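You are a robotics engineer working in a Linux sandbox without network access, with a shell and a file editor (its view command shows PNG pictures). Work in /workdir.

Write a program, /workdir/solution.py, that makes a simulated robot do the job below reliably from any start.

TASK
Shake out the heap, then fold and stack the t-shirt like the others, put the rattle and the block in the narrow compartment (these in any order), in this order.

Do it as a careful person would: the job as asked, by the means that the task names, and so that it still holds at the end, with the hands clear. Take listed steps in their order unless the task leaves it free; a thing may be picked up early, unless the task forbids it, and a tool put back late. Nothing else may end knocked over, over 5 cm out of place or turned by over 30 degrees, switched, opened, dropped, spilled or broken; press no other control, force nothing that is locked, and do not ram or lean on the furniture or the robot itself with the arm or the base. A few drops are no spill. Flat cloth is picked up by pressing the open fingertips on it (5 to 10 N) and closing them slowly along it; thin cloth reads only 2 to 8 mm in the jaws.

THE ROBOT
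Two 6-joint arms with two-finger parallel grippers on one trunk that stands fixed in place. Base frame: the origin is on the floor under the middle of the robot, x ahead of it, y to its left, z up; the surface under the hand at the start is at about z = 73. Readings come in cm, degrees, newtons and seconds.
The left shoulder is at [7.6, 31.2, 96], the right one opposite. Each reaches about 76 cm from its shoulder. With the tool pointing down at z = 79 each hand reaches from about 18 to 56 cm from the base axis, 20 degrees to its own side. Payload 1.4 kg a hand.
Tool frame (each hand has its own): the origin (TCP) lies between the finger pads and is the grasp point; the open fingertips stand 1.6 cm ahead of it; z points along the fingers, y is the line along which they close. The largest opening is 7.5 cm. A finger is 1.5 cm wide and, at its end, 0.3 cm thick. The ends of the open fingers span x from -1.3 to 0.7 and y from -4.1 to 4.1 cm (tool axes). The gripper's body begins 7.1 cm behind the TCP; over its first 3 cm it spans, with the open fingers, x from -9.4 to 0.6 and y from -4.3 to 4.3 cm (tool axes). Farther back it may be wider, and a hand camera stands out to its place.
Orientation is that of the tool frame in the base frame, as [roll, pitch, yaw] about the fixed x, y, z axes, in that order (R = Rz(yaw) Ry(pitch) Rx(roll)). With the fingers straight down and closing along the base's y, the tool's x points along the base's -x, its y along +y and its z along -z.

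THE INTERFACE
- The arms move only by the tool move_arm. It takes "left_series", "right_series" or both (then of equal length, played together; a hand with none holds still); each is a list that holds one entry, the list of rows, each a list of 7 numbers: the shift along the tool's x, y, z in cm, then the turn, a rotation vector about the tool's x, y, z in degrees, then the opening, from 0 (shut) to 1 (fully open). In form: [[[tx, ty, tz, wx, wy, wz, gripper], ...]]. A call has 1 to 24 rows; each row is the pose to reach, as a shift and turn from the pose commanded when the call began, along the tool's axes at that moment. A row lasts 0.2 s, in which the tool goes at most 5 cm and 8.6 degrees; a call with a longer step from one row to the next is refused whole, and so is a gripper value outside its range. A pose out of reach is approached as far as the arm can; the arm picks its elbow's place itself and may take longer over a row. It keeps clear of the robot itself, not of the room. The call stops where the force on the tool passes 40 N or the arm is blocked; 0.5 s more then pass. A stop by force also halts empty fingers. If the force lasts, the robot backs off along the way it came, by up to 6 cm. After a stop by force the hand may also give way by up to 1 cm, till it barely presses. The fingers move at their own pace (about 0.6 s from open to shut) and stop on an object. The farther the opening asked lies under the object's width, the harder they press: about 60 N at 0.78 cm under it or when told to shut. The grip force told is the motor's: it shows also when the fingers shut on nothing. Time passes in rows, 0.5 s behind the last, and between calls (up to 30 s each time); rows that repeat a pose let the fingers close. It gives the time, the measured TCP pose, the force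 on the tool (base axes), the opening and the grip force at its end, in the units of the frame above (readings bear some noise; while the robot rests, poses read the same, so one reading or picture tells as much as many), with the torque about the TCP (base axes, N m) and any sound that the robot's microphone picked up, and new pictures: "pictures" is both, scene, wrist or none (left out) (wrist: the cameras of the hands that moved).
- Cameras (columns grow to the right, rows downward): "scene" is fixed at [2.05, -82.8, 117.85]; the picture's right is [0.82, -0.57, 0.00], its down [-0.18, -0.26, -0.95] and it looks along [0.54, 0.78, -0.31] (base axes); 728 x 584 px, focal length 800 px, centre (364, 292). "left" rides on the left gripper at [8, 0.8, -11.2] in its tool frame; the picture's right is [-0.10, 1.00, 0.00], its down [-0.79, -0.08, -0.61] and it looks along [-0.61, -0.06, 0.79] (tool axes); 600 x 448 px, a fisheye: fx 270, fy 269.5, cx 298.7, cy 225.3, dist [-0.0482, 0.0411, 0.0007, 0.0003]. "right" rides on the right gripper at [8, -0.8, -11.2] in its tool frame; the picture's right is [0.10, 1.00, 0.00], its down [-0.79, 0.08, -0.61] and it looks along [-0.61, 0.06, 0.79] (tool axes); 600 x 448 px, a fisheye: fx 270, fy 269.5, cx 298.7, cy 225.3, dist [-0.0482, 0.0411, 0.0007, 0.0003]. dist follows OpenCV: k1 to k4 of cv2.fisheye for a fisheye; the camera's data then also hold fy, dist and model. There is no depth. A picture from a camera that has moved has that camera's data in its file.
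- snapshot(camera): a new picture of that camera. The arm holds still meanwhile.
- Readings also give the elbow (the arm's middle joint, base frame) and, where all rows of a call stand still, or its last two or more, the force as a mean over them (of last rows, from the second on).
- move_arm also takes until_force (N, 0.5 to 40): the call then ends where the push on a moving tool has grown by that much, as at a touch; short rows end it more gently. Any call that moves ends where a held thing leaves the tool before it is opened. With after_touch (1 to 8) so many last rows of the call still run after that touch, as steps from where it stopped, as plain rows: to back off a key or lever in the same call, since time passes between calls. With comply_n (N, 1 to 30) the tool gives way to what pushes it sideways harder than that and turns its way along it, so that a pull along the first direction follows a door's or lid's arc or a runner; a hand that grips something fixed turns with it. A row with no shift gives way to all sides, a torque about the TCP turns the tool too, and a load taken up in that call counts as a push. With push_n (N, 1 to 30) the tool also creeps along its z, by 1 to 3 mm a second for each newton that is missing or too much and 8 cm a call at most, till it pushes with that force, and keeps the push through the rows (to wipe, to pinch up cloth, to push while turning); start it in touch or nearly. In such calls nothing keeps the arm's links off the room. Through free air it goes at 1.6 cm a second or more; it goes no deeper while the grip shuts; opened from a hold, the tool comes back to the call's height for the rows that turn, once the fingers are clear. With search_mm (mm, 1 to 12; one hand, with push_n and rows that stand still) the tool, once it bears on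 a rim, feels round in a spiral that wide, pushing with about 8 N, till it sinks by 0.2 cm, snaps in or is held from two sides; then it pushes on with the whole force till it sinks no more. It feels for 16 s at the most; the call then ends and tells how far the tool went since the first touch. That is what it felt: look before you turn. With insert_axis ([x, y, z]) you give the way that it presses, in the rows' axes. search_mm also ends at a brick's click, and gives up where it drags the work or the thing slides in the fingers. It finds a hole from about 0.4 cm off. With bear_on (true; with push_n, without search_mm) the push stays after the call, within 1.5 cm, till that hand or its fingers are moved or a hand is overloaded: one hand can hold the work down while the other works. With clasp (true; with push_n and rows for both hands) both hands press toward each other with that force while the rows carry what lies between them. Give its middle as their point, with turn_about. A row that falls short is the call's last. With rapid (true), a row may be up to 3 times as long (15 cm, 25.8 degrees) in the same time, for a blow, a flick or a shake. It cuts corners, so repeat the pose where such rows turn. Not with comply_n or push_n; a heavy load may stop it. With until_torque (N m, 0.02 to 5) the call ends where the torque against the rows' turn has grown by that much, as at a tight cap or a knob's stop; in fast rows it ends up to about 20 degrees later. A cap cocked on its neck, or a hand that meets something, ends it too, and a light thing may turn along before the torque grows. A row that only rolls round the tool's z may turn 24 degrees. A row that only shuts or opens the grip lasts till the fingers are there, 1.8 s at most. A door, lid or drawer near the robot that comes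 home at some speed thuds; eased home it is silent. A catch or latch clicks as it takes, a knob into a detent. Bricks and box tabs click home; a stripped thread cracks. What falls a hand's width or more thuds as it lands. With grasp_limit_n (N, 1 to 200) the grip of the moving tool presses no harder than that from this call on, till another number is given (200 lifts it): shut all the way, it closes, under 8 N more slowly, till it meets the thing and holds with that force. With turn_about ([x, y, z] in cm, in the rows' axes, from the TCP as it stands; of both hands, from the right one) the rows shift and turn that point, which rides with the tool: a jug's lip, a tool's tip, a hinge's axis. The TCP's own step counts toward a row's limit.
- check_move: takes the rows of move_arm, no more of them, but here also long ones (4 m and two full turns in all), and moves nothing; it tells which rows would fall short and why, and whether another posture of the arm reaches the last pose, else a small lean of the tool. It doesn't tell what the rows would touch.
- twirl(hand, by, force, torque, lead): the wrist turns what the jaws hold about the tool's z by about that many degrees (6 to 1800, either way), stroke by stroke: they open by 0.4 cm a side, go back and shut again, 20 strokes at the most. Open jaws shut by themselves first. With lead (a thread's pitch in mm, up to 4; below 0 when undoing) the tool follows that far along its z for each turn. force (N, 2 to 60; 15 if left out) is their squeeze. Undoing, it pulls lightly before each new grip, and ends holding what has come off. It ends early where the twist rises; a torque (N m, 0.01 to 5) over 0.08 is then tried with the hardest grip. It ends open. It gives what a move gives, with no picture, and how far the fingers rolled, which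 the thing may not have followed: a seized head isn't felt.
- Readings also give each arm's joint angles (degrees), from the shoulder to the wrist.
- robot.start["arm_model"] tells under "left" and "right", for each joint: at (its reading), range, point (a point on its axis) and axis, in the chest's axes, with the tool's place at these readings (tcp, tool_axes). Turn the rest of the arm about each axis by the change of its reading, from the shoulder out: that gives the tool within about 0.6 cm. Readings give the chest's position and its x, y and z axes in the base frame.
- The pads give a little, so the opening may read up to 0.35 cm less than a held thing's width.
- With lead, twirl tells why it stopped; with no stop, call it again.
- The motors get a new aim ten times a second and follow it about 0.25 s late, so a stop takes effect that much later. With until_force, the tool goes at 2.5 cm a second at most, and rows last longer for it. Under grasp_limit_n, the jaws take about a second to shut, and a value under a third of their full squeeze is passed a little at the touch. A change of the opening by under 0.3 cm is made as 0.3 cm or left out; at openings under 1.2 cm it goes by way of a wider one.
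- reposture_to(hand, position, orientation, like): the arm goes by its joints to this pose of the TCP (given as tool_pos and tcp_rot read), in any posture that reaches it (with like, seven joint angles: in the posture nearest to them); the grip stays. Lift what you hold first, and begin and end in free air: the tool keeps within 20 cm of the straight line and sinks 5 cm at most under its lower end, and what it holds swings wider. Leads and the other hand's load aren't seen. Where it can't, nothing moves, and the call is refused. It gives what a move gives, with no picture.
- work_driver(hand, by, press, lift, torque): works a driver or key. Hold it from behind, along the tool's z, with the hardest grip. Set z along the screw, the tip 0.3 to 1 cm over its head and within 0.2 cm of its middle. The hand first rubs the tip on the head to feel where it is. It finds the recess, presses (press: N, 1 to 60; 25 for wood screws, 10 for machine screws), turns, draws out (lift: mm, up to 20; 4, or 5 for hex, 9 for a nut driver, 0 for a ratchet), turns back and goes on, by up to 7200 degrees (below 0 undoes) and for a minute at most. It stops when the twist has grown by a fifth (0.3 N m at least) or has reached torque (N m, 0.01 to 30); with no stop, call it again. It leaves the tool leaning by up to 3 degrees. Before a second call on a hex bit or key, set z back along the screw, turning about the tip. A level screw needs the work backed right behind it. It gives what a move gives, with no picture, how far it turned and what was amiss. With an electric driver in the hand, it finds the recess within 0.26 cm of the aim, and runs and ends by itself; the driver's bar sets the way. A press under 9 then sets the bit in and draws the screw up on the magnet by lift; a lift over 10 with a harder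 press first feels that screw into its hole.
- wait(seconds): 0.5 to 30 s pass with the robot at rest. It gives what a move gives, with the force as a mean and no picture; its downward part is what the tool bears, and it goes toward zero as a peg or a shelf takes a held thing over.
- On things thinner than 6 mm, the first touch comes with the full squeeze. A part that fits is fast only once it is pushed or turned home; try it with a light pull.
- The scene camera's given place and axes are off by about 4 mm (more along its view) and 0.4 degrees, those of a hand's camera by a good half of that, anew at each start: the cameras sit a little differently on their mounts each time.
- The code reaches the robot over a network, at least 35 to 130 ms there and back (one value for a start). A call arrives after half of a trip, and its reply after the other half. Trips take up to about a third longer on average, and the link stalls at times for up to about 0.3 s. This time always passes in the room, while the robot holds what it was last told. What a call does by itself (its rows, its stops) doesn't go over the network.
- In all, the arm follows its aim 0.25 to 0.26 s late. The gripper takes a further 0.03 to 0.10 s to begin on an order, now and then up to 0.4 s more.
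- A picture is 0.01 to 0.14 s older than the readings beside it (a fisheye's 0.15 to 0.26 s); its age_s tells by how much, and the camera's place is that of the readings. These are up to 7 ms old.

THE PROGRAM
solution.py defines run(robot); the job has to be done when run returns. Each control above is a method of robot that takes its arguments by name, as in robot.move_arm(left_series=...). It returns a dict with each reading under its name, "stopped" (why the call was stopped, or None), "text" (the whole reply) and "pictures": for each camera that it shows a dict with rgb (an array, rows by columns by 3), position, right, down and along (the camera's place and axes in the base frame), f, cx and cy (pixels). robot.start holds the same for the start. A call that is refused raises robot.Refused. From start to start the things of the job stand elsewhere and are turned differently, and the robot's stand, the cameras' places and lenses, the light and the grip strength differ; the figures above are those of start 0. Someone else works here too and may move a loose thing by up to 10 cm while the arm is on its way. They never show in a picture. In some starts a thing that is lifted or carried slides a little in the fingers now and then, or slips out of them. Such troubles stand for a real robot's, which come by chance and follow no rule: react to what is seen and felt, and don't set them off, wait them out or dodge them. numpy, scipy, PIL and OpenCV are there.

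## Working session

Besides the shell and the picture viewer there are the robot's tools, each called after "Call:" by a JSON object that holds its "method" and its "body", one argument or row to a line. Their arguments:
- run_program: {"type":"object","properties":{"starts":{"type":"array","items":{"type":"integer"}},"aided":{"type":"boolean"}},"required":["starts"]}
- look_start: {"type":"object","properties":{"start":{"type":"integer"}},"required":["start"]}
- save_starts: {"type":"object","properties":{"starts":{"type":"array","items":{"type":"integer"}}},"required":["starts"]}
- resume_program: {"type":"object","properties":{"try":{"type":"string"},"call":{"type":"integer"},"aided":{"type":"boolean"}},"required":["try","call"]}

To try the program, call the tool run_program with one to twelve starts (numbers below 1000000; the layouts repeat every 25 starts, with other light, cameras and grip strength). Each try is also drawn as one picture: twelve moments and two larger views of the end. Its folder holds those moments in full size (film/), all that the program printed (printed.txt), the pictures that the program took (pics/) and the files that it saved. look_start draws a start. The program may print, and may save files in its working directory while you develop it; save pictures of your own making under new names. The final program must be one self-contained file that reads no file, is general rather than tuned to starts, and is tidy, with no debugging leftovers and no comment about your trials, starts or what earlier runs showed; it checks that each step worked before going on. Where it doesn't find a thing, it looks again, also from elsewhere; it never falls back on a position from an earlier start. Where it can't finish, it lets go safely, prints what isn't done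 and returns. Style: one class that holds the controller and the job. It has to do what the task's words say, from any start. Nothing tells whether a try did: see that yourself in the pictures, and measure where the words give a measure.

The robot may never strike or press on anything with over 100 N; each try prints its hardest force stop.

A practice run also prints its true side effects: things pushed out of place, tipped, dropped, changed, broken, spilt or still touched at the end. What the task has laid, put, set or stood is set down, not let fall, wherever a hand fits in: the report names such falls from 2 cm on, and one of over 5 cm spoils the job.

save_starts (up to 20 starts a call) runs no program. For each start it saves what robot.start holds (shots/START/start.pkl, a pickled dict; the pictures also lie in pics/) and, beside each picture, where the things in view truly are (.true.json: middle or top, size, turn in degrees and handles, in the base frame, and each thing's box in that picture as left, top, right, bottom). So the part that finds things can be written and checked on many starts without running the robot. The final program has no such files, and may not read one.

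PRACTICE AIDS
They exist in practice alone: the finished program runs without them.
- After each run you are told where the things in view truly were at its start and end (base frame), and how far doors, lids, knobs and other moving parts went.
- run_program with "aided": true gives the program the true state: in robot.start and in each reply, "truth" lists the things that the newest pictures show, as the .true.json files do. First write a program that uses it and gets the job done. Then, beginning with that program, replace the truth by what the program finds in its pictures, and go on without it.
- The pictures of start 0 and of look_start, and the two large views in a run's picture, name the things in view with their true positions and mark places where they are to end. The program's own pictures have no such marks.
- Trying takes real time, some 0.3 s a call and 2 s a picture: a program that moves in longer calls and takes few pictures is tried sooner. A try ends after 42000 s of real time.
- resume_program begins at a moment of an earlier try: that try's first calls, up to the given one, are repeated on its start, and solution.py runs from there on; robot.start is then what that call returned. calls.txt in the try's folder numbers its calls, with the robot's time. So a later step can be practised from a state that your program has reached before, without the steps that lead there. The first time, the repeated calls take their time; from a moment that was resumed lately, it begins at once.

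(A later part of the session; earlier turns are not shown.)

Call:
{"method": "run_program", "body": {
  "starts": [22,12,17,5,2,11,7,14],
  "aided": true
}}

```text
start 22: the program ran to its end; ended at 12 s after 7 calls; force stops 0; side effects: baby tee is still touched; picture: runs/007_start22/film.png
truly, at the start (base frame, cm): green baby t-shirt middle [47.1, -4.9, 75.3], its own corners (two of the hem, then the upper outer ends) [[38.0, -4.9, 73.2], [43.6, -12.1, 74.5], [50.6, -14.7, 74.1], [45.9, 5.8, 73.1]], the middle of its top edge [56.8, -10.5, 74.5], 24% lying open; rattle middle [40.8, 39.3, 74.6], turned -101.0 degrees; narrow compartment top [65.1, -43.4, 73.6], turned -87.0 degrees; block middle [38.9, 22.0, 74.9], turned -47.0 degrees; folded baby t-shirt middle [47.4, -44.8, 76.6], turned -86.0 degrees; folded baby t-shirt middle [48.0, -44.1, 74.6], turned -88.0 degrees
truly, at the end (base frame, cm): green baby t-shirt middle [46.0, -2.2, 101.7], its own corners (two of the hem, then the upper outer ends) [[45.6, 13.6, 87.1], [45.4, -14.7, 84.9], [45.6, -21.5, 112.6], [46.4, 16.3, 109.6]], the middle of its top edge [53.4, -4.2, 100.0], 30% lying open; rattle middle [40.8, 39.3, 74.6], turned -101.0 degrees; narrow compartment top [65.1, -43.4, 73.6], turned -87.0 degrees; block middle [38.9, 22.0, 74.9], turned -47.0 degrees; folded baby t-shirt middle [47.4, -44.8, 76.6], turned -86.0 degrees; folded baby t-shirt middle [48.0, -44.1, 74.6], turned -88.0 degrees; light switch rocker middle [78.6, 42.0, 114.3], turned to -7.0 degrees (shut -7.0, open 7.0)
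truly, parts that move: light switch rocker turns from -7 (shut) to 7 (open) degrees: -7 at the start, -7 to -7 on the way, -7 at the end
.23 0.08 0.83] [-0.1 -0.4 -0.2] F [-1.2, -1.3, 8.5] w 4.51 0.1 [13.2, 49.2, 0.0, 91.1, 25.5, 63.3, -61.4]
3 shut wall 32.9 clock 5.2 stop None
    left [40.7  2.3 74.8] err [ 0.18 -0.22  0.83] [-0.7 -0.4  0.1] F [-0.3, -0.6, 2.9] w 0.25 53.8 [33.2, 55.1, 0.0, 77.8, 46.5, 89.6, 66.3]
    right [ 50.  -15.5  74.5] err [0.29 0.12 0.88] [-0.1 -0.3 -0.1] F [0.0, -0.7, 4.3] w 0.16 54.5 [13.2, 49.3, 0.0, 90.8, 25.8, 63.3, -61.4]
4 go wall 63.0 clock 7.0 stop None
    left [42.8  8.2 94.7] err [-0.18  0.11 -0.32] [0.3 0.6 0.5] F [-1.0, 0.4, -0.7] w 0.25 54.2 [28.1, 24.3, 0.0, 82.7, 53.8, 92.8, 38.0]
    right [ 42.9 -18.   94.7] err [-0.1  -0.06 -0.34] [0.2 0.8 0.6] F [-0.5, 0.1, -1.1] w 0.16 54.3 [22.6, 14.8, 0.0, 96.1, 49.8, 90.2, -43.0]
    shirt [[32.8, 2.5, 73.2], [39.8, -10.0, 75.9], [43.5, -16.8, 93.8], [45.7, 12.5, 91.7]] neck [49.4, -4.7, 77.0] open 0.27 top 96.5 {'centre': [43.7, -3.6, 83.8], 'corners': [[32.8, 2.5, 73.2], [43.0, -17.3, 94.9], [50.0, -9.8, 77.8], [46.0, 12.6, 93.2]]}
5 go wall 88.9 clock 8.6 stop None
    left [ 45.2  11.1 112.5] err [ 0.19 -0.02 -0.48] [0.4 0.9 0.4] F [-2.2, 1.8, -2.3] w 0.25 53.9 [23.7, 9.7, 0.0, 69.7, 56.7, 92.8, 32.9]
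    right [ 45.  -20.8 112.5] err [-0.05  0.14 -0.53] [-0.2  1.1  0.2] F [-1.2, -0.2, -2.3] w 0.16 54.4 [17.0, 0.1, 0.0, 81.5, 54.6, 87.6, -47.2]
    shirt [[42.7, 3.1, 88.9], [44.2, -9.8, 95.0], [45.7, -19.4, 112.3], [46.9, 14.5, 110.0]] neck [53.2, -4.6, 98.1] open 0.26 top 115.0 {'centre': [46.6, -3.5, 103.6], 'corners': [[44.7, -20.0, 113.1], [48.2, -17.6, 110.2], [48.2, 13.7, 109.7], [45.7, 14.5, 111.0]]}
6 shake wall 125.0 clock 10.6 stop None
    left [ 45.   11.3 113.1] err [0.   0.23 0.09] [0.3 0.1 0.2] F [-0.8, 0.6, -1.1] w 0.25 54.7 [23.5, 8.8, 0.0, 69.7, 56.7, 92.8, 32.5]
    right [ 44.6 -20.9 113. ] err [-0.36  0.02 -0.01] [0.2 0.5 0.2] F [-1.3, 0.3, -2.4] w 0.16 54.4 [16.8, -0.8, 0.0, 81.4, 54.8, 87.4, -47.2]
7 go wall 151.8 clock 12.0 stop None
    left [ 45.1  13.1 112.5] err [ 0.09  0.   -0.47] [0.6 0.9 0.3] F [0.7, 0.0, 0.1] w 0.25 54.3 [20.7, 7.7, 0.0, 71.9, 56.5, 90.9, 30.6]
    right [ 44.9 -22.8 112.7] err [-0.13  0.1  -0.31] [ 0.1  0.7 -0. ] F [0.6, 0.5, -0.2] w 0.16 54.3 [13.3, -1.4, 0.0, 82.6, 54.7, 85.1, -49.6]
    shirt [[45.6, 13.7, 87.1], [45.3, -14.7, 84.9], [45.6, -21.5, 112.6], [46.4, 16.2, 109.6]] neck [53.4, -4.2, 100.1] open 0.3 top 115.3 {'centre': [46.0, -2.3, 101.7], 'corners': [[45.3, 16.3, 110.7], [44.6, -22.1, 113.3], [45.6, -21.5, 112.6], [47.0, 16.2, 110.1]]}

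start 12: the program ran to its end; ended at 28 s after 12 calls; force stops 0; side effects: baby tee is still touched; picture: runs/007_start12/film.png
truly, at the start (base frame, cm): green baby t-shirt middle [47.9, -0.1, 75.3], its own corners (two of the hem, then the upper outer ends) [[39.1, -2.3, 73.2], [46.2, -8.0, 74.5], [53.7, -8.7, 74.1], [44.1, 10.0, 73.1]], the middle of its top edge [58.7, -3.1, 74.5], 24% lying open; rattle middle [51.4, 37.2, 74.6], turned -173.0 degrees; narrow compartment top [65.9, -32.3, 73.6], turned -84.0 degrees; block middle [38.1, 42.5, 74.9], turned -71.0 degrees; folded baby t-shirt middle [48.3, -34.6, 76.6], turned -83.0 degrees; folded baby t-shirt middle [48.8, -33.7, 74.6], turned -85.0 degrees; wooden gift tray middle [53.1, -33.7, 74.3], turned -84.0 degrees
truly, at the end (base frame, cm): green baby t-shirt middle [45.9, -4.9, 75.4], its own corners (two of the hem, then the upper outer ends) [[41.5, 8.5, 73.2], [40.7, -1.4, 73.2], [44.5, -23.2, 82.9], [46.9, 6.5, 73.1]], the middle of its top edge [45.0, -11.5, 73.4], 30% lying open; rattle middle [51.4, 37.2, 74.6], turned -173.0 degrees; narrow compartment top [65.9, -32.3, 73.6], turned -84.0 degrees; block middle [38.1, 42.5, 74.9], turned -71.0 degrees; folded baby t-shirt middle [48.3, -34.6, 76.6], turned -83.0 degrees; folded baby t-shirt middle [48.8, -33.7, 74.6], turned -85.0 degrees; wooden gift tray middle [53.1, -33.7, 74.3], turned -84.0 degrees
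 -2.   0. ] F [-0.3, -0.2, 4.9] w 0.21 50.3 [18.2, 62.0, 0.0, 63.9, 43.1, 61.4, -72.0]
4 go wall 39.7 clock 7.1 stop None
    right [53.1 -9.9 83.3] err [-0.06 -0.07 -0.32] [-0.1 -0.3 -0. ] F [0.5, 0.3, -1.9] w 0.21 49.8 [18.3, 55.0, 0.0, 57.8, 58.2, 61.4, -71.9]
5 swing wall 75.0 clock 9.9 stop None
    right [ 44.1  -5.2 123. ] err [ 0.09 -0.22 -0.96] [-0.8  1.   0.3] F [-1.6, -1.3, -2.7] w 0.21 49.3 [32.9, 8.8, 0.0, 56.9, 50.7, 89.6, -0.3]
    shirt [[41.3, -0.5, 80.7], [40.8, -6.9, 96.0], [45.6, -4.9, 121.8], [44.5, -4.6, 81.8]] neck [47.0, -12.3, 103.5] open 0.12 top 125.0 {'centre': [45.4, -3.7, 100.7], 'corners': [[40.8, -6.9, 96.0], [45.4, -14.2, 99.0], [52.9, -2.1, 88.5], [40.7, 4.2, 92.3]]}
6 shake wall 100.9 clock 11.9 stop None
    right [ 43.8  -4.8 123.7] err [-0.24  0.17 -0.33] [-0.4  0.5  0.4] F [-0.9, -1.0, -3.6] w 0.21 49.3 [33.8, 8.9, 0.0, 55.7, 51.0, 90.4, 0.1]
7 look wall 153.7 clock 15.7 stop None
    left [ 32.6  17.  103.6] err [ 0.09  0.18 -0.05] [0.3 0.1 0.1] F [0.4, 1.4, 0.5] w 7.49 0.0 [-8.5, -20.8, 0.0, 149.8, -12.5, 25.4, 67.6]
    shirt [[42.7, -0.9, 81.0], [41.6, -6.9, 96.5], [45.2, -4.5, 122.5], [46.1, -3.5, 82.2]] neck [49.3, -10.6, 103.8] open 0.11 top 125.6 {'centre': [46.4, -3.2, 101.2], 'corners': [[41.6, -6.9, 96.5], [48.4, -12.9, 99.1], [54.3, -1.5, 89.4], [43.1, 2.6, 93.1]]}
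8 look wall 199.4 clock 19.1 stop None
    left [ 33.5  20.4 113.4] err [0.14 0.07 0.07] [-0.2 -0.1 -0. ] F [-0.1, 0.4, -0.6] w 7.49 0.0 [-4.3, -12.8, 0.0, 92.6, 71.2, 34.6, -56.1]
9 look wall 221.0 clock 20.8 stop None
    left [ 29.   19.5 112.7] err [0.02 0.04 0.09] [-0.2 -0.6 -0.3] F [0.3, 0.9, 0.9] w 7.49 0.0 [17.4, -11.2, 0.0, 81.5, 83.8, 70.7, -34.8]
10 go wall 239.5 clock 22.2 stop None
    right [ 44.1   7.6 116.8] err [ 0.14 -0.41 -0.25] [-0.4  0.4 -0.6] F [-1.9, -2.9, -3.7] w 0.21 50.0 [44.7, 25.7, 0.0, 47.1, 47.8, 90.2, 0.1]
11 go wall 304.3 clock 25.9 stop None
    right [ 44.1 -23.7  84.5] err [0.1  0.28 0.46] [ 0.5  0.1 -0.4] F [0.2, 0.2, 0.2] w 0.21 49.7 [14.1, 15.7, 0.0, 122.5, 16.8, 87.2, -64.8]
12 look wall 334.1 clock 27.8 stop None
    left [ 36.8   5.6 104.8] err [-0.31  0.26 -0.23] [-0.   0.2 -0.3] F [0.0, 0.9, -0.3] w 7.49 0.1 [37.9, 22.6, 0.0, 61.3, 77.9, 85.8, -12.3]
    shirt [[41.5, 8.5, 73.2], [40.7, -1.4, 73.2], [44.5, -23.2, 82.9], [46.9, 6.5, 73.1]] neck [45.0, -11.5, 73.4] open 0.3 top 85.5 {'centre': [45.9, -4.9, 75.4], 'corners': [[44.1, -23.5, 83.9], [45.9, -22.6, 82.4], [54.9, 7.9, 73.1], [41.4, 9.1, 74.2]]}

start 17: the program ran to its end; ended at 26 s after 12 calls; force stops 0; side effects: baby tee is still touched; picture: runs/007_start17/film.png
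truly, at the start (base frame, cm): green baby t-shirt middle [48.4, 0.1, 75.3], its own corners (two of the hem, then the upper outer ends) [[39.3, 0.2, 73.2], [44.9, -7.1, 74.5], [51.9, -9.7, 74.1], [47.3, 10.8, 73.1]], the middle of its top edge [58.1, -5.5, 74.5], 24% lying open; rattle middle [36.8, 30.0, 74.6], turned 152.0 degrees; narrow compartment top [66.0, -41.6, 73.6], turned -105.0 degrees; block middle [41.2, 45.6, 74.9], turned 61.0 degrees; folded baby t-shirt middle [48.8, -37.3, 76.6], turned -104.0 degrees; folded baby t-shirt middle [49.2, -36.9, 74.6], turned -107.0 degrees; wooden gift tray middle [53.6, -38.2, 74.3], turned -105.0 degrees
truly, at the end (base frame, cm): green baby t-shirt middle [46.1, -8.5, 75.3], its own corners (two of the hem, then the upper outer ends) [[42.2, -3.3, 75.8], [41.8, 1.3, 73.2], [43.9, 5.5, 73.1], [42.3, -23.9, 78.8]], the middle of its top edge [48.6, -3.2, 75.0], 33% lying open; rattle middle [36.8, 30.0, 74.6], turned 152.0 degrees; narrow compartment top [66.0, -41.6, 73.6], turned -105.0 degrees; block middle [41.2, 45.6, 74.9], turned 61.0 degrees; folded baby t-shirt middle [48.8, -37.3, 76.6], turned -104.0 degrees; folded baby t-shirt middle [49.2, -36.9, 74.6], turned -107.0 degrees; wooden gift tray middle [53.6, -38.2, 74.3], turned -105.0 degrees
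8 0.96] [ 0.5 -0.9 -0.1] F [-1.5, -1.8, 2.7] w 0.18 50.3 [45.3, 63.7, 0.0, 60.1, 40.3, 90.0, 12.4]
4 go wall 43.2 clock 5.2 stop None
    right [41.6  7.1 83.3] err [ 0.02 -0.17 -0.53] [-0.4  0.1 -0.1] F [-0.3, -0.4, -1.2] w 0.18 50.3 [45.1, 58.0, 0.0, 51.1, 56.3, 89.9, 12.2]
5 swing wall 82.1 clock 8.0 stop None
    right [ 43.9  -4.8 123.6] err [-0.12  0.17 -0.38] [-0.3  1.1  0.3] F [-0.3, -0.1, -0.2] w 0.18 50.0 [33.6, 9.7, 0.0, 54.3, 52.1, 90.1, 0.4]
    shirt [[48.4, 1.8, 99.0], [39.1, -7.9, 83.7], [41.6, -5.1, 82.6], [42.1, -1.1, 120.5]] neck [48.7, -2.6, 100.3] open 0.13 top 125.2 {'centre': [43.9, -3.9, 102.0], 'corners': [[37.2, 0.6, 94.8], [38.3, -8.3, 85.2], [50.5, -10.6, 90.7], [48.4, 1.8, 99.0]]}
6 shake wall 115.5 clock 10.0 stop None
    right [ 44.   -5.1 123.9] err [ 0.03 -0.09 -0.09] [-0.1  0.6  0.1] F [1.1, -0.8, -0.2] w 0.18 50.1 [33.2, 9.4, 0.0, 54.4, 51.7, 89.9, 0.2]
7 look wall 166.9 clock 13.7 stop None
    left [ 32.6  16.8 103.6] err [ 0.02 -0.06 -0.05] [0.3 0.1 0.2] F [2.4, -0.5, 1.0] w 7.5 0.1 [-7.8, -21.3, 0.0, 150.1, -12.9, 26.2, 68.2]
    shirt [[48.7, 2.4, 99.5], [41.6, -7.7, 83.5], [43.7, -4.7, 82.6], [42.1, -2.2, 120.7]] neck [49.1, -2.1, 100.5] open 0.11 top 125.5 {'centre': [45.0, -3.7, 102.3], 'corners': [[38.6, 1.0, 95.6], [40.9, -8.4, 85.0], [53.3, -7.2, 90.8], [48.7, 2.4, 99.5]]}
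8 look wall 208.2 clock 17.1 stop None
    left [ 33.3  20.4 113.3] err [ 0. -0. -0.] [-0.3  0.3 -0. ] F [0.1, -0.4, -0.6] w 7.5 0.0 [-4.2, -13.0, 0.0, 93.0, 71.2, 34.5, -55.8]
9 look wall 227.0 clock 18.9 stop None
    left [ 29.   19.5 112.5] err [-0.01  0.05 -0.15] [-0.3  0.  -0.2] F [0.1, 0.5, 0.3] w 7.5 0.2 [17.3, -11.1, 0.0, 81.9, 83.8, 70.5, -34.8]
10 go wall 247.4 clock 20.2 stop None
    right [ 44.    7.6 116.5] err [ 0.   -0.35 -0.47] [-0.7  0.8 -0.7] F [-1.1, -2.7, -2.6] w 0.18 49.8 [44.9, 26.0, 0.0, 46.9, 48.3, 90.6, 0.4]
11 go wall 314.2 clock 24.0 stop None
    right [ 44.  -23.8  84.1] err [0.03 0.21 0.13] [0.3 0.  0. ] F [1.6, 1.9, 0.1] w 0.18 50.1 [13.9, 15.9, 0.0, 123.0, 16.2, 87.1, -65.4]
12 look wall 354.0 clock 25.8 stop None
    left [ 36.8   5.4 105. ] err [-0.28  0.03  0.03] [-0.3  0.5 -0.3] F [-0.3, -0.2, -0.9] w 7.5 0.1 [38.0, 23.2, 0.0, 59.7, 78.8, 85.4, -11.9]
    shirt [[42.2, -3.3, 75.8], [41.8, 1.3, 73.2], [43.9, 5.5, 73.1], [42.3, -23.9, 78.8]] neck [48.6, -3.2, 75.0] open 0.33 top 83.8 {'centre': [46.1, -8.5, 75.3], 'corners': [[42.3, -23.9, 78.8], [44.6, -25.0, 77.6], [55.3, 2.5, 73.3], [44.2, 8.2, 73.5]]}

start 5: the program ran to its end; ended at 27 s after 12 calls; force stops 0; side effects: baby tee is still touched; picture: runs/007_start5/film.png
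truly, at the start (base frame, cm): green baby t-shirt middle [48.0, -10.4, 75.3], its own corners (two of the hem, then the upper outer ends) [[39.3, -12.9, 73.2], [46.6, -18.3, 74.5], [54.1, -18.8, 74.1], [43.9, -0.5, 73.1]], the middle of its top edge [58.9, -13.1, 74.5], 24% lying open; rattle middle [55.7, 19.2, 74.6], turned -28.0 degrees; narrow compartment top [65.6, -50.8, 73.6], turned -101.0 degrees; block middle [40.2, 23.2, 74.9], turned 59.0 degrees; folded baby t-shirt middle [48.1, -47.8, 76.6], turned -100.0 degrees; folded baby t-shirt middle [48.6, -47.4, 74.6], turned -102.0 degrees
truly, at the end (base frame, cm): green baby t-shirt middle [45.0, -7.3, 75.7], its own corners (two of the hem, then the upper outer ends) [[43.1, -23.0, 83.4], [47.0, -17.4, 73.2], [49.4, 1.7, 73.1], [38.8, -4.1, 73.1]], the middle of its top edge [43.6, 5.2, 73.4], 33% lying open; rattle middle [55.7, 19.2, 74.6], turned -28.0 degrees; narrow compartment top [65.6, -50.8, 73.6], turned -101.0 degrees; block middle [40.2, 23.2, 74.9], turned 59.0 degrees; folded baby t-shirt middle [48.1, -47.8, 76.6], turned -100.0 degrees; folded baby t-shirt middle [48.6, -47.4, 74.6], turned -102.0 degrees; wooden gift tray middle [53.0, -48.3, 74.3], turned -101.0 degrees
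[-0.2, -0.3, 5.4] w 0.25 50.8 [29.9, 34.7, 0.0, 116.8, 17.1, 92.0, -54.4]
4 go wall 58.1 clock 6.6 stop None
    right [ 38.6 -16.1  83.8] err [ 0.04 -0.31 -0.17] [-0.9 -0.3  0.1] F [0.4, -0.2, -0.5] w 0.24 51.4 [29.7, 22.0, 0.0, 112.0, 36.2, 91.9, -54.7]
5 swing wall 99.3 clock 9.3 stop None
    right [ 44.1  -5.  123.2] err [ 0.09 -0.03 -0.85] [-1.   0.7  0.3] F [-1.5, -1.8, -3.3] w 0.23 51.0 [33.4, 8.9, 0.0, 56.7, 50.5, 90.3, -0.4]
    shirt [[43.7, -3.3, 123.4], [40.8, -5.9, 103.3], [52.4, -11.1, 85.0], [38.4, 3.0, 92.9]] neck [47.1, -2.2, 86.3] open 0.14 top 123.4 {'centre': [46.8, -4.1, 101.4], 'corners': [[37.2, 2.5, 93.8], [51.3, -12.4, 86.0], [56.0, -8.8, 86.8], [37.5, 3.8, 93.8]]}
6 shake wall 133.8 clock 11.3 stop None
    right [ 43.7  -5.  123.8] err [-0.27  0.03 -0.23] [-0.4  0.2  0.4] F [-1.2, -1.5, -1.9] w 0.23 50.6 [33.7, 8.5, 0.0, 56.0, 50.9, 90.3, -0.1]
7 look wall 200.8 clock 15.1 stop None
    left [ 32.7  16.8 103.6] err [ 0.2  -0.03 -0.06] [ 0.  -0.1  0.2] F [0.2, 0.8, 0.1] w 7.5 0.0 [-7.9, -20.7, 0.0, 150.1, -14.0, 25.9, 68.7]
    shirt [[43.2, -3.2, 124.1], [42.4, -6.3, 103.3], [49.5, -8.8, 84.9], [38.3, 2.9, 93.1]] neck [45.7, -3.0, 86.2] open 0.12 top 124.1 {'centre': [45.5, -3.6, 101.7], 'corners': [[37.1, 2.5, 94.1], [43.9, -9.5, 100.1], [53.6, -7.5, 85.9], [47.3, 1.6, 88.8]]}
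8 look wall 257.1 clock 18.5 stop None
    left [ 33.4  20.3 113.2] err [ 0.03 -0.03 -0.11] [-0.3  0.   0.1] F [-0.5, 0.3, -0.4] w 7.5 0.1 [-4.2, -13.4, 0.0, 93.7, 70.3, 34.7, -55.4]
9 look wall 289.0 clock 20.4 stop None
    left [ 29.1  19.5 112.5] err [ 0.08  0.02 -0.09] [ 0.  -0.2 -0.1] F [0.2, 0.5, -0.7] w 7.5 0.1 [17.6, -11.0, 0.0, 81.7, 83.6, 71.0, -34.5]
10 go wall 311.1 clock 21.7 stop None
    right [ 44.2   7.7 116.5] err [ 0.23 -0.34 -0.47] [-0.9  0.5 -0.4] F [-0.2, -0.6, -0.3] w 0.23 51.0 [44.7, 26.3, 0.0, 46.4, 48.2, 90.3, -0.2]
11 go wall 381.1 clock 25.5 stop None
    right [ 43.9 -23.8  84.2] err [-0.1   0.21  0.17] [ 0.7  0.2 -0.2] F [0.5, 0.2, 0.0] w 0.23 51.2 [13.9, 15.6, 0.0, 123.3, 16.2, 86.8, -65.0]
12 look wall 407.6 clock 27.3 stop None
    left [ 37.3   5.4 104.9] err [ 0.18  0.01 -0.1 ] [-0.2  0.2 -0.3] F [1.3, -0.6, 0.7] w 7.5 0.0 [37.7, 23.9, 0.0, 59.0, 78.6, 85.5, -12.3]
    shirt [[43.1, -23.0, 83.4], [47.0, -17.4, 73.2], [49.4, 1.7, 73.1], [38.8, -4.1, 73.1]] neck [43.6, 5.2, 73.4] open 0.33 top 83.8 {'centre': [45.0, -7.3, 75.7], 'corners': [[42.3, -27.0, 82.3], [44.2, -26.8, 83.1], [52.8, 4.4, 73.7], [42.0, 10.2, 73.2]]}

start 2: the program ran to its end; ended at 28 s after 12 calls; force stops 0; side effects: baby tee is still touched; picture: runs/007_start2/film.png
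truly, at the start (base frame, cm): green baby t-shirt middle [39.7, -12.9, 75.3], its own corners (two of the hem, then the upper outer ends) [[30.6, -12.1, 73.2], [35.5, -19.8, 74.5], [42.3, -23.0, 74.1], [39.4, -2.2, 73.1]], the middle of its top edge [48.9, -19.4, 74.5], 24% lying open; rattle middle [43.2, 22.1, 74.6], turned -107.0 degrees; narrow compartment top [50.3, -52.3, 73.6], turned -85.0 degrees; block middle [32.3, 22.9, 74.9], turned 173.0 degrees; folded baby t-shirt middle [32.7, -54.1, 76.6], turned -84.0 degrees; folded baby t-shirt middle [33.2, -53.3, 74.6], turned -87.0 degrees; wooden gift tray middle [37.5, -53.3, 74.3], turned -85.0 degrees
truly, at the end (base frame, cm): green baby t-shirt middle [44.3, -4.1, 75.8], its own corners (two of the hem, then the upper outer ends) [[38.8, 8.7, 73.2], [47.0, -2.5, 73.2], [44.7, -23.1, 82.6], [48.5, 7.1, 73.1]], the middle of its top edge [47.3, -9.8, 73.2], 31% lying open; rattle middle [43.2, 22.1, 74.6], turned -107.0 degrees; narrow compartment top [50.3, -52.3, 73.6], turned -85.0 degrees; block middle [32.3, 22.9, 74.9], turned 173.0 degrees; wooden gift tray middle [37.5, -53.3, 74.3], turned -85.0 degrees; folded baby t-shirt middle [33.2, -53.3, 74.6], turned -87.0 degrees; folded baby t-shirt middle [32.7, -54.1, 76.6], turned -84.0 degrees; light switch rocker middle [68.6, 32.0, 114.3], turned to -7.0 degrees (shut -7.0, open 7.0)
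truly, parts that move: light switch rocker turns from -7 (shut) to 7 (open) degrees: -7 at the start, -7 to -7 on the way, -7 at the end
 -1.2, 9.1] w 0.23 50.7 [3.0, 33.8, 0.0, 120.6, 14.5, 61.4, -66.4]
4 go wall 44.2 clock 7.2 stop None
    right [ 41.1 -23.9  83.3] err [-0.19 -0.09 -0.31] [ 0.3  0.5 -0.3] F [0.9, -0.6, -0.8] w 0.23 50.5 [2.9, 20.5, 0.0, 115.7, 32.9, 61.7, -66.7]
5 swing wall 82.7 clock 10.2 stop None
    right [ 44.1  -4.9 123.2] err [ 0.12  0.14 -0.76] [-0.8  1.1  0.3] F [-1.1, 0.0, -3.4] w 0.23 50.2 [33.5, 9.8, 0.0, 55.1, 51.5, 90.2, 0.0]
    shirt [[37.8, 0.7, 82.2], [46.8, -7.9, 96.9], [45.6, -4.1, 122.5], [46.4, -3.4, 83.0]] neck [43.9, -9.7, 104.4] open 0.12 top 125.9 {'centre': [44.7, -2.8, 102.0], 'corners': [[35.1, 2.0, 87.1], [43.6, -11.5, 109.1], [48.4, -9.0, 94.9], [50.2, 3.7, 90.6]]}
6 shake wall 112.0 clock 12.3 stop None
    right [ 43.8  -5.1 123.7] err [-0.22 -0.1  -0.3 ] [-0.6  0.5  0.3] F [-0.5, -0.6, -2.4] w 0.23 51.4 [33.5, 8.8, 0.0, 55.6, 51.4, 90.2, -0.2]
7 look wall 176.1 clock 16.1 stop None
    left [ 32.6  16.8 103.6] err [ 0.1  -0.01 -0.09] [ 0.2  0.2 -0. ] F [-0.3, -0.7, 0.3] w 7.49 0.0 [-8.0, -20.7, 0.0, 149.9, -13.0, 25.7, 68.1]
    shirt [[39.8, -1.5, 82.0], [49.8, -7.2, 97.6], [45.2, -4.2, 123.0], [48.6, -3.6, 83.4]] neck [47.2, -10.6, 104.6] open 0.12 top 126.4 {'centre': [45.7, -3.4, 102.4], 'corners': [[36.6, -1.6, 86.6], [46.0, -12.0, 109.2], [51.8, -8.0, 95.6], [50.4, 4.2, 91.2]]}
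8 look wall 234.1 clock 19.6 stop None
    left [ 33.3  20.4 113.3] err [-0.03  0.01 -0.01] [-0.2  0.1  0.3] F [0.1, 0.4, -0.6] w 7.49 0.0 [-4.1, -13.4, 0.0, 93.5, 70.5, 34.8, -55.3]
9 look wall 259.7 clock 21.4 stop None
    left [ 29.1  19.4 112.6] err [ 0.05 -0.04  0.01] [-0.3 -0.5 -0.4] F [-1.2, 0.0, -1.0] w 7.49 0.1 [17.5, -11.1, 0.0, 81.6, 83.6, 70.7, -34.8]
10 go wall 284.5 clock 22.8 stop None
    right [ 44.1   7.8 116.6] err [ 0.07 -0.24 -0.37] [-0.6  0.3 -0.4] F [-2.7, -2.7, -2.3] w 0.23 51.3 [44.9, 25.8, 0.0, 47.3, 47.5, 90.5, 0.0]
11 go wall 349.2 clock 26.6 stop None
    right [ 44.  -23.8  84.1] err [-0.05  0.18  0.13] [ 0.6  0.1 -0.3] F [1.8, -0.2, 0.7] w 0.23 50.8 [13.9, 15.8, 0.0, 123.2, 16.1, 87.0, -65.0]
12 look wall 384.6 clock 28.4 stop None
    left [ 36.9   5.5 104.9] err [-0.2   0.15 -0.04] [ 0.1  0.4 -0.4] F [-0.1, 0.0, -0.1] w 7.49 0.0 [37.9, 23.5, 0.0, 59.5, 79.0, 85.6, -12.3]
    shirt [[38.8, 8.7, 73.2], [47.0, -2.5, 73.2], [44.7, -23.1, 82.6], [48.5, 7.1, 73.1]] neck [47.3, -9.8, 73.2] open 0.31 top 85.6 {'centre': [44.3, -4.1, 75.8], 'corners': [[44.2, -23.7, 83.6], [46.6, -22.0, 81.6], [48.7, 8.2, 74.2], [38.9, 9.8, 73.6]]}

start 11: the program ran to its end; ended at 25 s after 12 calls; force stops 0; side effects: none; picture: runs/007_start11/film.png
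truly, at the start (base frame, cm): green baby t-shirt middle [39.4, 13.1, 75.3], its own corners (two of the hem, then the upper outer ends) [[31.3, 9.0, 73.2], [39.6, 5.1, 74.5], [47.0, 6.0, 74.1], [33.4, 22.1, 73.1]], the middle of its top edge [50.6, 12.6, 74.5], 24% lying open; rattle middle [31.0, 39.5, 74.6], turned -40.0 degrees; narrow compartment top [58.3, -25.9, 73.6], turned -84.0 degrees; block middle [54.8, 29.7, 74.9], turned 136.0 degrees; folded baby t-shirt middle [40.7, -28.1, 76.6], turned -83.0 degrees; folded baby t-shirt middle [41.2, -27.2, 74.6], turned -86.0 degrees; wooden gift tray middle [45.5, -27.2, 74.3], turned -84.0 degrees
truly, at the end (base frame, cm): green baby t-shirt middle [39.4, 13.1, 75.3], its own corners (two of the hem, then the upper outer ends) [[31.3, 9.0, 73.2], [39.6, 5.1, 74.5], [47.0, 6.0, 74.1], [33.4, 22.1, 73.1]], the middle of its top edge [50.6, 12.6, 74.5], 24% lying open; rattle middle [31.0, 39.5, 74.6], turned -40.0 degrees; narrow compartment top [58.3, -25.9, 73.6], turned -84.0 degrees; block middle [54.8, 29.7, 74.9], turned 136.0 degrees; folded baby t-shirt middle [40.7, -28.1, 76.6], turned -83.0 degrees; folded baby t-shirt middle [41.2, -27.2, 74.6], turned -86.0 degrees; wooden gift tray middle [45.5, -27.2, 74.3], turned -84.0 degrees
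!! right hand out of reach, approached as far as the arm can row 1 (row 1: the arm would meet the other arm; short by 3.4 cm and 0.0 degrees)
4 go wall 8.5 clock 4.1 stop None
    right [30.   8.9 88. ] err [0. 0. 0.] [0. 0. 0.] F [0.4, 0.6, -1.3] w 0.0 38.3 [56.3, 45.5, 0.0, 63.2, 62.4, 89.9, 21.3]
5 swing wall 12.6 clock 6.7 stop None
    right [ 43.6  -4.7 123.5] err [-0.37  0.28 -0.46] [0.  0.3 0.3] F [-1.2, -0.2, -2.4] w 0.0 38.5 [34.1, 8.0, 0.0, 57.6, 49.7, 90.7, 0.5]
    shirt [[31.3, 9.0, 73.2], [39.6, 5.1, 74.5], [47.0, 6.0, 74.1], [33.4, 22.1, 73.1]] neck [50.6, 12.6, 74.5] open 0.24 top 79.0 {'centre': [39.4, 13.1, 75.3], 'corners': [[31.3, 4.5, 73.4], [47.3, 5.0, 75.3], [51.0, 13.5, 74.3], [32.6, 23.1, 73.5]]}
6 shake wall 15.4 clock 8.7 stop None
    right [ 44.1  -5.1 123.7] err [ 0.14 -0.09 -0.3 ] [-0.1 -0.2  0.5] F [-1.7, -2.3, -2.2] w 0.0 38.9 [33.0, 8.4, 0.0, 57.0, 49.5, 89.6, -0.4]
7 look wall 22.4 clock 12.4 stop None
    left [ 32.7  16.7 103.5] err [ 0.15 -0.16 -0.12] [0.2 0.2 0.1] F [0.2, -0.2, 0.4] w 7.51 0.1 [-7.6, -20.7, 0.0, 150.1, -13.6, 26.2, 68.6]
    shirt [[31.3, 9.0, 73.2], [39.6, 5.1, 74.5], [47.0, 6.0, 74.1], [33.4, 22.1, 73.1]] neck [50.6, 12.6, 74.5] open 0.24 top 79.0 {'centre': [39.4, 13.1, 75.3], 'corners': [[31.3, 4.5, 73.4], [47.3, 5.0, 75.3], [51.0, 13.5, 74.3], [32.6, 23.1, 73.5]]}
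8 look wall 28.7 clock 15.9 stop None
    left [ 33.4  20.4 113.2] err [ 0.03 -0.   -0.11] [-0.4  0.1  0.1] F [0.0, 0.0, 0.8] w 7.51 0.0 [-4.3, -13.3, 0.0, 93.6, 70.5, 34.6, -55.5]
9 look wall 31.3 clock 17.6 stop None
    left [ 29.2  19.4 112.5] err [ 0.14 -0.06 -0.15] [-0.5 -0.4 -0.2] F [0.1, 1.1, -0.6] w 7.51 0.0 [17.4, -11.2, 0.0, 82.2, 83.1, 70.5, -34.7]
10 go wall 33.9 clock 19.0 stop None
    right [ 43.8   8.2 116.9] err [-0.2  0.2 -0.1] [-0.1 -0.3 -0. ] F [0.9, 0.4, 1.1] w 0.0 38.6 [45.5, 25.6, 0.0, 47.4, 46.8, 90.6, 0.0]
11 go wall 41.8 clock 22.8 stop None
    right [ 44.4 -23.8  84.2] err [0.4  0.24 0.22] [-0.  -0.1  0.3] F [-0.5, 0.1, 1.9] w 0.0 38.5 [14.0, 16.5, 0.0, 122.2, 16.4, 87.4, -65.7]
12 look wall 45.4 clock 24.6 stop None
    left [ 37.    5.5 105. ] err [-0.09  0.12  0.07] [-0.4  0.1 -0.3] F [1.0, -0.7, -0.1] w 7.51 0.1 [37.8, 23.2, 0.0, 59.8, 78.5, 85.5, -12.2]
    shirt [[31.3, 9.0, 73.2], [39.6, 5.1, 74.5], [47.0, 6.0, 74.1], [33.4, 22.1, 73.1]] neck [50.6, 12.6, 74.5] open 0.24 top 79.0 {'centre': [39.4, 13.1, 75.3], 'corners': [[31.3, 4.5, 73.4], [47.3, 5.0, 75.3], [51.0, 13.5, 74.3], [32.6, 23.1, 73.5]]}

start 7: the program ran to its end; ended at 27 s after 12 calls; force stops 0; side effects: baby tee is still touched; picture: runs/007_start7/film.png
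truly, at the start (base frame, cm): green baby t-shirt middle [41.3, -3.2, 75.3], its own corners (two of the hem, then the upper outer ends) [[32.3, -4.2, 73.2], [38.6, -10.8, 74.5], [45.9, -12.5, 74.1], [38.9, 7.3, 73.1]], the middle of its top edge [51.6, -7.6, 74.4], 24% lying open; rattle middle [31.7, 32.6, 74.6], turned 120.0 degrees; narrow compartment top [61.8, -35.4, 73.6], turned -92.0 degrees; block middle [43.2, 16.3, 74.9], turned -137.0 degrees; folded baby t-shirt middle [44.0, -35.2, 76.6], turned -91.0 degrees; folded baby t-shirt middle [44.6, -34.7, 74.6], turned -93.0 degrees; wooden gift tray middle [48.9, -35.0, 74.3], turned -92.0 degrees
truly, at the end (base frame, cm): green baby t-shirt middle [45.2, -7.9, 75.8], its own corners (two of the hem, then the upper outer ends) [[43.3, -21.8, 83.2], [46.6, -15.3, 73.2], [45.5, 0.3, 73.1], [36.9, -2.1, 73.1]], the middle of its top edge [45.0, 6.6, 73.2], 34% lying open; rattle middle [31.7, 32.6, 74.6], turned 120.0 degrees; narrow compartment top [61.8, -35.4, 73.6], turned -92.0 degrees; block middle [43.2, 16.3, 74.9], turned -137.0 degrees; folded baby t-shirt middle [44.0, -35.2, 76.6], turned -91.0 degrees; folded baby t-shirt middle [44.6, -34.7, 74.6], turned -93.0 degrees; wooden gift tray middle [48.9, -35.0, 74.3], turned -92.0 degrees
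truly, parts that move: light switch rocker turns from -7 (shut) to 7 (open) degrees: -7 at the start, -7 to -7 on the way, -7 at the end
0.5, -1.4, 7.7] w 0.25 59.8 [46.2, 33.8, 0.0, 117.3, 17.6, 92.3, -28.8]
4 go wall 46.7 clock 6.1 stop None
    right [31.3 -7.6 83.7] err [ 0.1  -0.49 -0.23] [-0.8 -0.4 -0.3] F [-0.8, 0.1, -0.5] w 0.23 59.2 [45.8, 21.3, 0.0, 112.5, 36.5, 91.4, -29.0]
5 swing wall 83.2 clock 8.9 stop None
    right [ 43.8  -4.5 123.2] err [-0.16  0.5  -0.82] [-1.2  0.9  1. ] F [-2.2, -1.6, -3.5] w 0.23 59.5 [34.2, 9.6, 0.0, 55.5, 51.3, 90.4, -0.4]
    shirt [[44.3, -2.7, 123.9], [41.8, -9.1, 103.5], [47.0, -12.8, 84.9], [40.3, 1.7, 92.1]] neck [47.3, -5.0, 85.3] open 0.13 top 124.0 {'centre': [45.9, -4.6, 101.1], 'corners': [[39.3, 2.3, 93.0], [40.2, -9.2, 103.7], [51.4, -12.9, 86.8], [50.7, -1.7, 85.6]]}
6 shake wall 109.2 clock 10.9 stop None
    right [ 43.7  -5.1 123.4] err [-0.26 -0.06 -0.61] [-0.6  0.5  0.6] F [-2.8, -2.0, -3.8] w 0.23 59.0 [33.5, 8.1, 0.0, 57.4, 50.3, 89.9, -0.3]
7 look wall 164.7 clock 14.7 stop None
    left [ 32.8  17.  103.7] err [0.25 0.17 0.08] [ 0.4 -0.2  0.4] F [0.5, 0.5, -0.2] w 7.5 0.1 [-8.3, -20.9, 0.0, 149.6, -12.7, 25.9, 67.8]
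    shirt [[44.3, -3.4, 124.1], [42.4, -8.3, 103.2], [45.3, -10.4, 84.5], [42.1, 3.2, 92.5]] neck [46.6, -4.5, 85.2] open 0.13 top 124.2 {'centre': [45.6, -4.1, 101.2], 'corners': [[41.0, -8.6, 103.2], [49.6, -11.7, 85.4], [51.0, -1.0, 86.0], [41.1, 3.9, 93.3]]}
8 look wall 208.9 clock 18.0 stop None
    left [ 33.2  20.3 113.4] err [-0.08 -0.08  0.07] [-0.5  0.1  0. ] F [-0.1, 0.1, -0.7] w 7.5 0.0 [-4.2, -13.3, 0.0, 93.2, 70.8, 34.4, -55.5]
9 look wall 228.3 clock 19.8 stop None
    left [ 29.   19.4 112.7] err [-0.   -0.07  0.12] [-0.3 -0.2 -0.1] F [-0.7, 0.6, -1.4] w 7.5 0.1 [17.6, -10.9, 0.0, 81.1, 84.1, 70.8, -34.4]
10 go wall 246.6 clock 21.2 stop None
    right [ 43.8   7.8 116.3] err [-0.15 -0.21 -0.74] [-0.9  0.3 -0.4] F [-0.5, -0.6, 0.0] w 0.23 59.6 [45.2, 25.1, 0.0, 48.9, 46.9, 90.6, -0.1]
11 go wall 313.7 clock 25.0 stop None
    right [ 43.8 -23.7  84. ] err [-0.25  0.32  0.04] [ 0.5  0.1 -0. ] F [-1.6, 0.0, -0.5] w 0.23 58.9 [14.2, 15.6, 0.0, 123.7, 15.8, 87.2, -65.0]
12 look wall 345.0 clock 26.8 stop None
    left [ 36.8   5.3 104.9] err [-0.32 -0.07 -0.09] [-0.2  0.5 -0.3] F [-0.7, 1.0, 0.3] w 7.5 0.1 [38.2, 23.2, 0.0, 60.1, 78.5, 85.6, -11.9]
    shirt [[43.3, -21.8, 83.2], [46.6, -15.3, 73.2], [45.5, 0.3, 73.1], [36.9, -2.1, 73.1]] neck [45.0, 6.6, 73.2] open 0.34 top 83.6 {'centre': [45.2, -7.9, 75.8], 'corners': [[42.7, -27.0, 82.9], [47.1, -24.8, 79.2], [50.5, 8.3, 74.6], [47.0, 10.0, 74.0]]}

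start 14: the program ran to its end; ended at 31 s after 12 calls; force stops 0; side effects: baby tee is still touched; picture: runs/007_start14/film.png
truly, at the start (base frame, cm): green baby t-shirt middle [35.7, -5.0, 75.3], its own corners (two of the hem, then the upper outer ends) [[27.2, -8.3, 73.2], [35.0, -13.1, 74.5], [42.5, -12.9, 74.1], [30.7, 4.5, 73.1]], the middle of its top edge [46.8, -6.8, 74.5], 24% lying open; rattle middle [34.6, 18.8, 74.6], turned -57.0 degrees; narrow compartment top [57.1, -48.5, 73.6], turned -110.0 degrees; block middle [28.6, 33.3, 74.9], turned -99.0 degrees; folded baby t-shirt middle [40.4, -42.6, 76.6], turned -109.0 degrees; folded baby t-shirt middle [40.7, -42.4, 74.6], turned -112.0 degrees; wooden gift tray middle [45.1, -44.0, 74.3], turned -110.0 degrees; light switch rocker middle [68.6, 42.0, 114.3], turned to -7.0 degrees (shut -7.0, open 7.0)
truly, at the end (base frame, cm): green baby t-shirt middle [45.5, -14.8, 77.2], its own corners (two of the hem, then the upper outer ends) [[49.3, 0.2, 73.2], [41.0, -8.3, 73.2], [40.7, -25.6, 78.2], [48.7, -13.6, 73.4]], the middle of its top edge [43.2, -25.1, 83.2], 24% lying open; rattle middle [34.6, 18.8, 74.6], turned -57.0 degrees; narrow compartment top [57.1, -48.5, 73.6], turned -110.0 degrees; block middle [28.6, 33.3, 74.9], turned -99.0 degrees; folded baby t-shirt middle [40.4, -42.6, 76.6], turned -109.0 degrees; folded baby t-shirt middle [40.7, -42.4, 74.6], turned -112.0 degrees; wooden gift tray middle [45.1, -44.0, 74.3], turned -110.0 degrees
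truly, parts that move: light switch rocker turns from -7 (shut) to 7 (open) degrees: -7 at the start, -7 to -7 on the way, -7 at the end
0] w 0.49 50.8 [36.8, 51.9, 0.0, 82.5, 45.1, 90.6, -101.6]
4 go wall 90.1 clock 8.9 stop None
    right [45.  -6.4 83.5] err [ 0.02 -0.15 -0.53] [-0.7 -0.   0. ] F [0.5, 0.2, -1.3] w 0.49 50.5 [36.8, 44.4, 0.0, 76.5, 59.5, 90.6, -101.9]
5 swing wall 190.9 clock 12.7 stop None
    right [ 43.9  -4.8 123.2] err [-0.12  0.17 -0.75] [-1.2  0.8  0.5] F [-2.5, -0.9, -4.1] w 0.47 51.2 [33.8, 9.3, 0.0, 55.7, 51.5, 90.4, -0.4]
    shirt [[49.6, -0.4, 91.9], [38.3, 3.3, 106.4], [41.2, -2.3, 118.3], [49.6, -5.8, 107.3]] neck [43.2, -4.8, 121.6] open 0.1 top 126.6 {'centre': [46.7, -1.0, 114.6], 'corners': [[40.0, -2.3, 119.4], [49.6, -5.8, 107.3], [50.9, 3.5, 95.7], [38.7, 4.3, 106.4]]}
6 shake wall 240.0 clock 14.7 stop None
    right [ 43.8  -5.2 123.7] err [-0.17 -0.18 -0.32] [-0.7  0.3  0.5] F [-1.3, -0.8, -1.7] w 0.47 51.1 [33.3, 8.6, 0.0, 55.8, 51.2, 90.0, -0.5]
7 look wall 333.1 clock 18.4 stop None
    left [ 32.7  16.8 103.6] err [ 0.13 -0.01 -0.08] [ 0.3  0.1 -0. ] F [0.0, 0.8, 0.3] w 7.51 0.1 [-7.9, -20.8, 0.0, 149.8, -12.8, 25.9, 67.9]
    shirt [[50.2, -3.1, 92.0], [39.6, 1.9, 106.3], [41.0, -3.2, 118.9], [48.5, -6.4, 107.3]] neck [43.2, -5.2, 122.1] open 0.1 top 127.0 {'centre': [46.9, -2.0, 114.9], 'corners': [[39.8, -3.4, 120.0], [47.8, -6.8, 107.4], [52.8, -2.4, 117.3], [41.9, 4.1, 105.9]]}
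8 look wall 416.3 clock 21.8 stop None
    left [ 33.3  20.3 113.3] err [-0.03 -0.07 -0.04] [-0.3 -0.  -0. ] F [-0.6, 0.0, -1.1] w 7.51 0.1 [-4.1, -13.4, 0.0, 93.6, 70.4, 34.6, -55.5]
9 look wall 448.0 clock 23.6 stop None
    left [ 29.   19.4 112.6] err [-0.01 -0.02  0.04] [-0.1 -0.3  0. ] F [-0.5, 0.6, -0.4] w 7.51 0.0 [17.7, -11.0, 0.0, 81.4, 83.9, 71.0, -34.2]
10 go wall 470.7 clock 24.9 stop None
    right [ 44.1   7.5 116.7] err [ 0.13 -0.53 -0.34] [-1.2  0.3 -0.4] F [-2.6, -2.6, -3.0] w 0.45 51.7 [44.7, 26.1, 0.0, 46.3, 48.7, 90.3, -0.5]
11 go wall 531.7 clock 28.7 stop None
    right [ 43.8 -23.8  84.1] err [-0.25  0.19  0.11] [ 0.7  0.6 -0.4] F [0.4, -0.4, 0.7] w 0.45 50.8 [13.9, 15.7, 0.0, 123.1, 16.7, 86.9, -64.7]
12 look wall 563.7 clock 30.6 stop None
    left [ 37.    5.4 105. ] err [-0.14  0.03  0.06] [-0.2  0.2 -0.2] F [-1.4, 1.1, -1.7] w 7.51 0.1 [38.0, 23.4, 0.0, 59.4, 78.8, 85.6, -12.0]
    shirt [[49.3, 0.2, 73.2], [41.0, -8.3, 73.2], [40.7, -25.6, 78.2], [48.7, -13.6, 73.4]] neck [43.2, -25.1, 83.2] open 0.24 top 85.0 {'centre': [45.5, -14.8, 77.2], 'corners': [[39.4, -25.3, 79.0], [42.7, -26.0, 80.2], [53.6, -4.7, 73.5], [51.0, 1.9, 74.2]]}
```

```bash
cd /workdir/dev; for d in ../runs/007*; do echo $d $(stat -c %y $d/solution.py $d/log.pkl | cut -c12-19); done; cat > multi.py <<'EOF'
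import sys,glob,cv2,numpy as np,os
runs=sorted(glob.glob(f'/workdir/runs/{sys.argv[1]}*'),key=lambda r:int(r.split('start')[-1].split('_')[0]))
idx=eval(sys.argv[2]);W=1920//len(idx);H=int(W*.76);rows=[]
for run in runs:
    fs=sorted(glob.glob(f'{run}/pics/*.png'));row=[]
    for i in idx:
        try: f=fs[i]
        except IndexError: row.append(np.zeros((H,W,3),np.uint8));continue
        im=cv2.resize(cv2.imread(f),(W,H),interpolation=cv2.INTER_AREA);cv2.putText(im,run.split('start')[-1]+':'+os.path.basename(f)[:-4],(4,16),0,.5,(0,0,255),2);row.append(im)
    rows.append(np.hstack(row))
cv2.imwrite('/tmp/v.png',np.vstack(rows))
EOF
python3 multi.py 007 "[3,4,-6,-4,-1]"
```

```text
../runs/007_start11 06:04:40 06:05:26
../runs/007_start12 06:04:37 06:10:12
../runs/007_start14 06:04:40 06:14:04
../runs/007_start17 06:05:07 06:11:02
../runs/007_start2 06:04:36 06:11:01
../runs/007_start22 06:04:40 06:07:13
../runs/007_start5 06:05:06 06:11:55
../runs/007_start7 06:04:40 06:10:26
```

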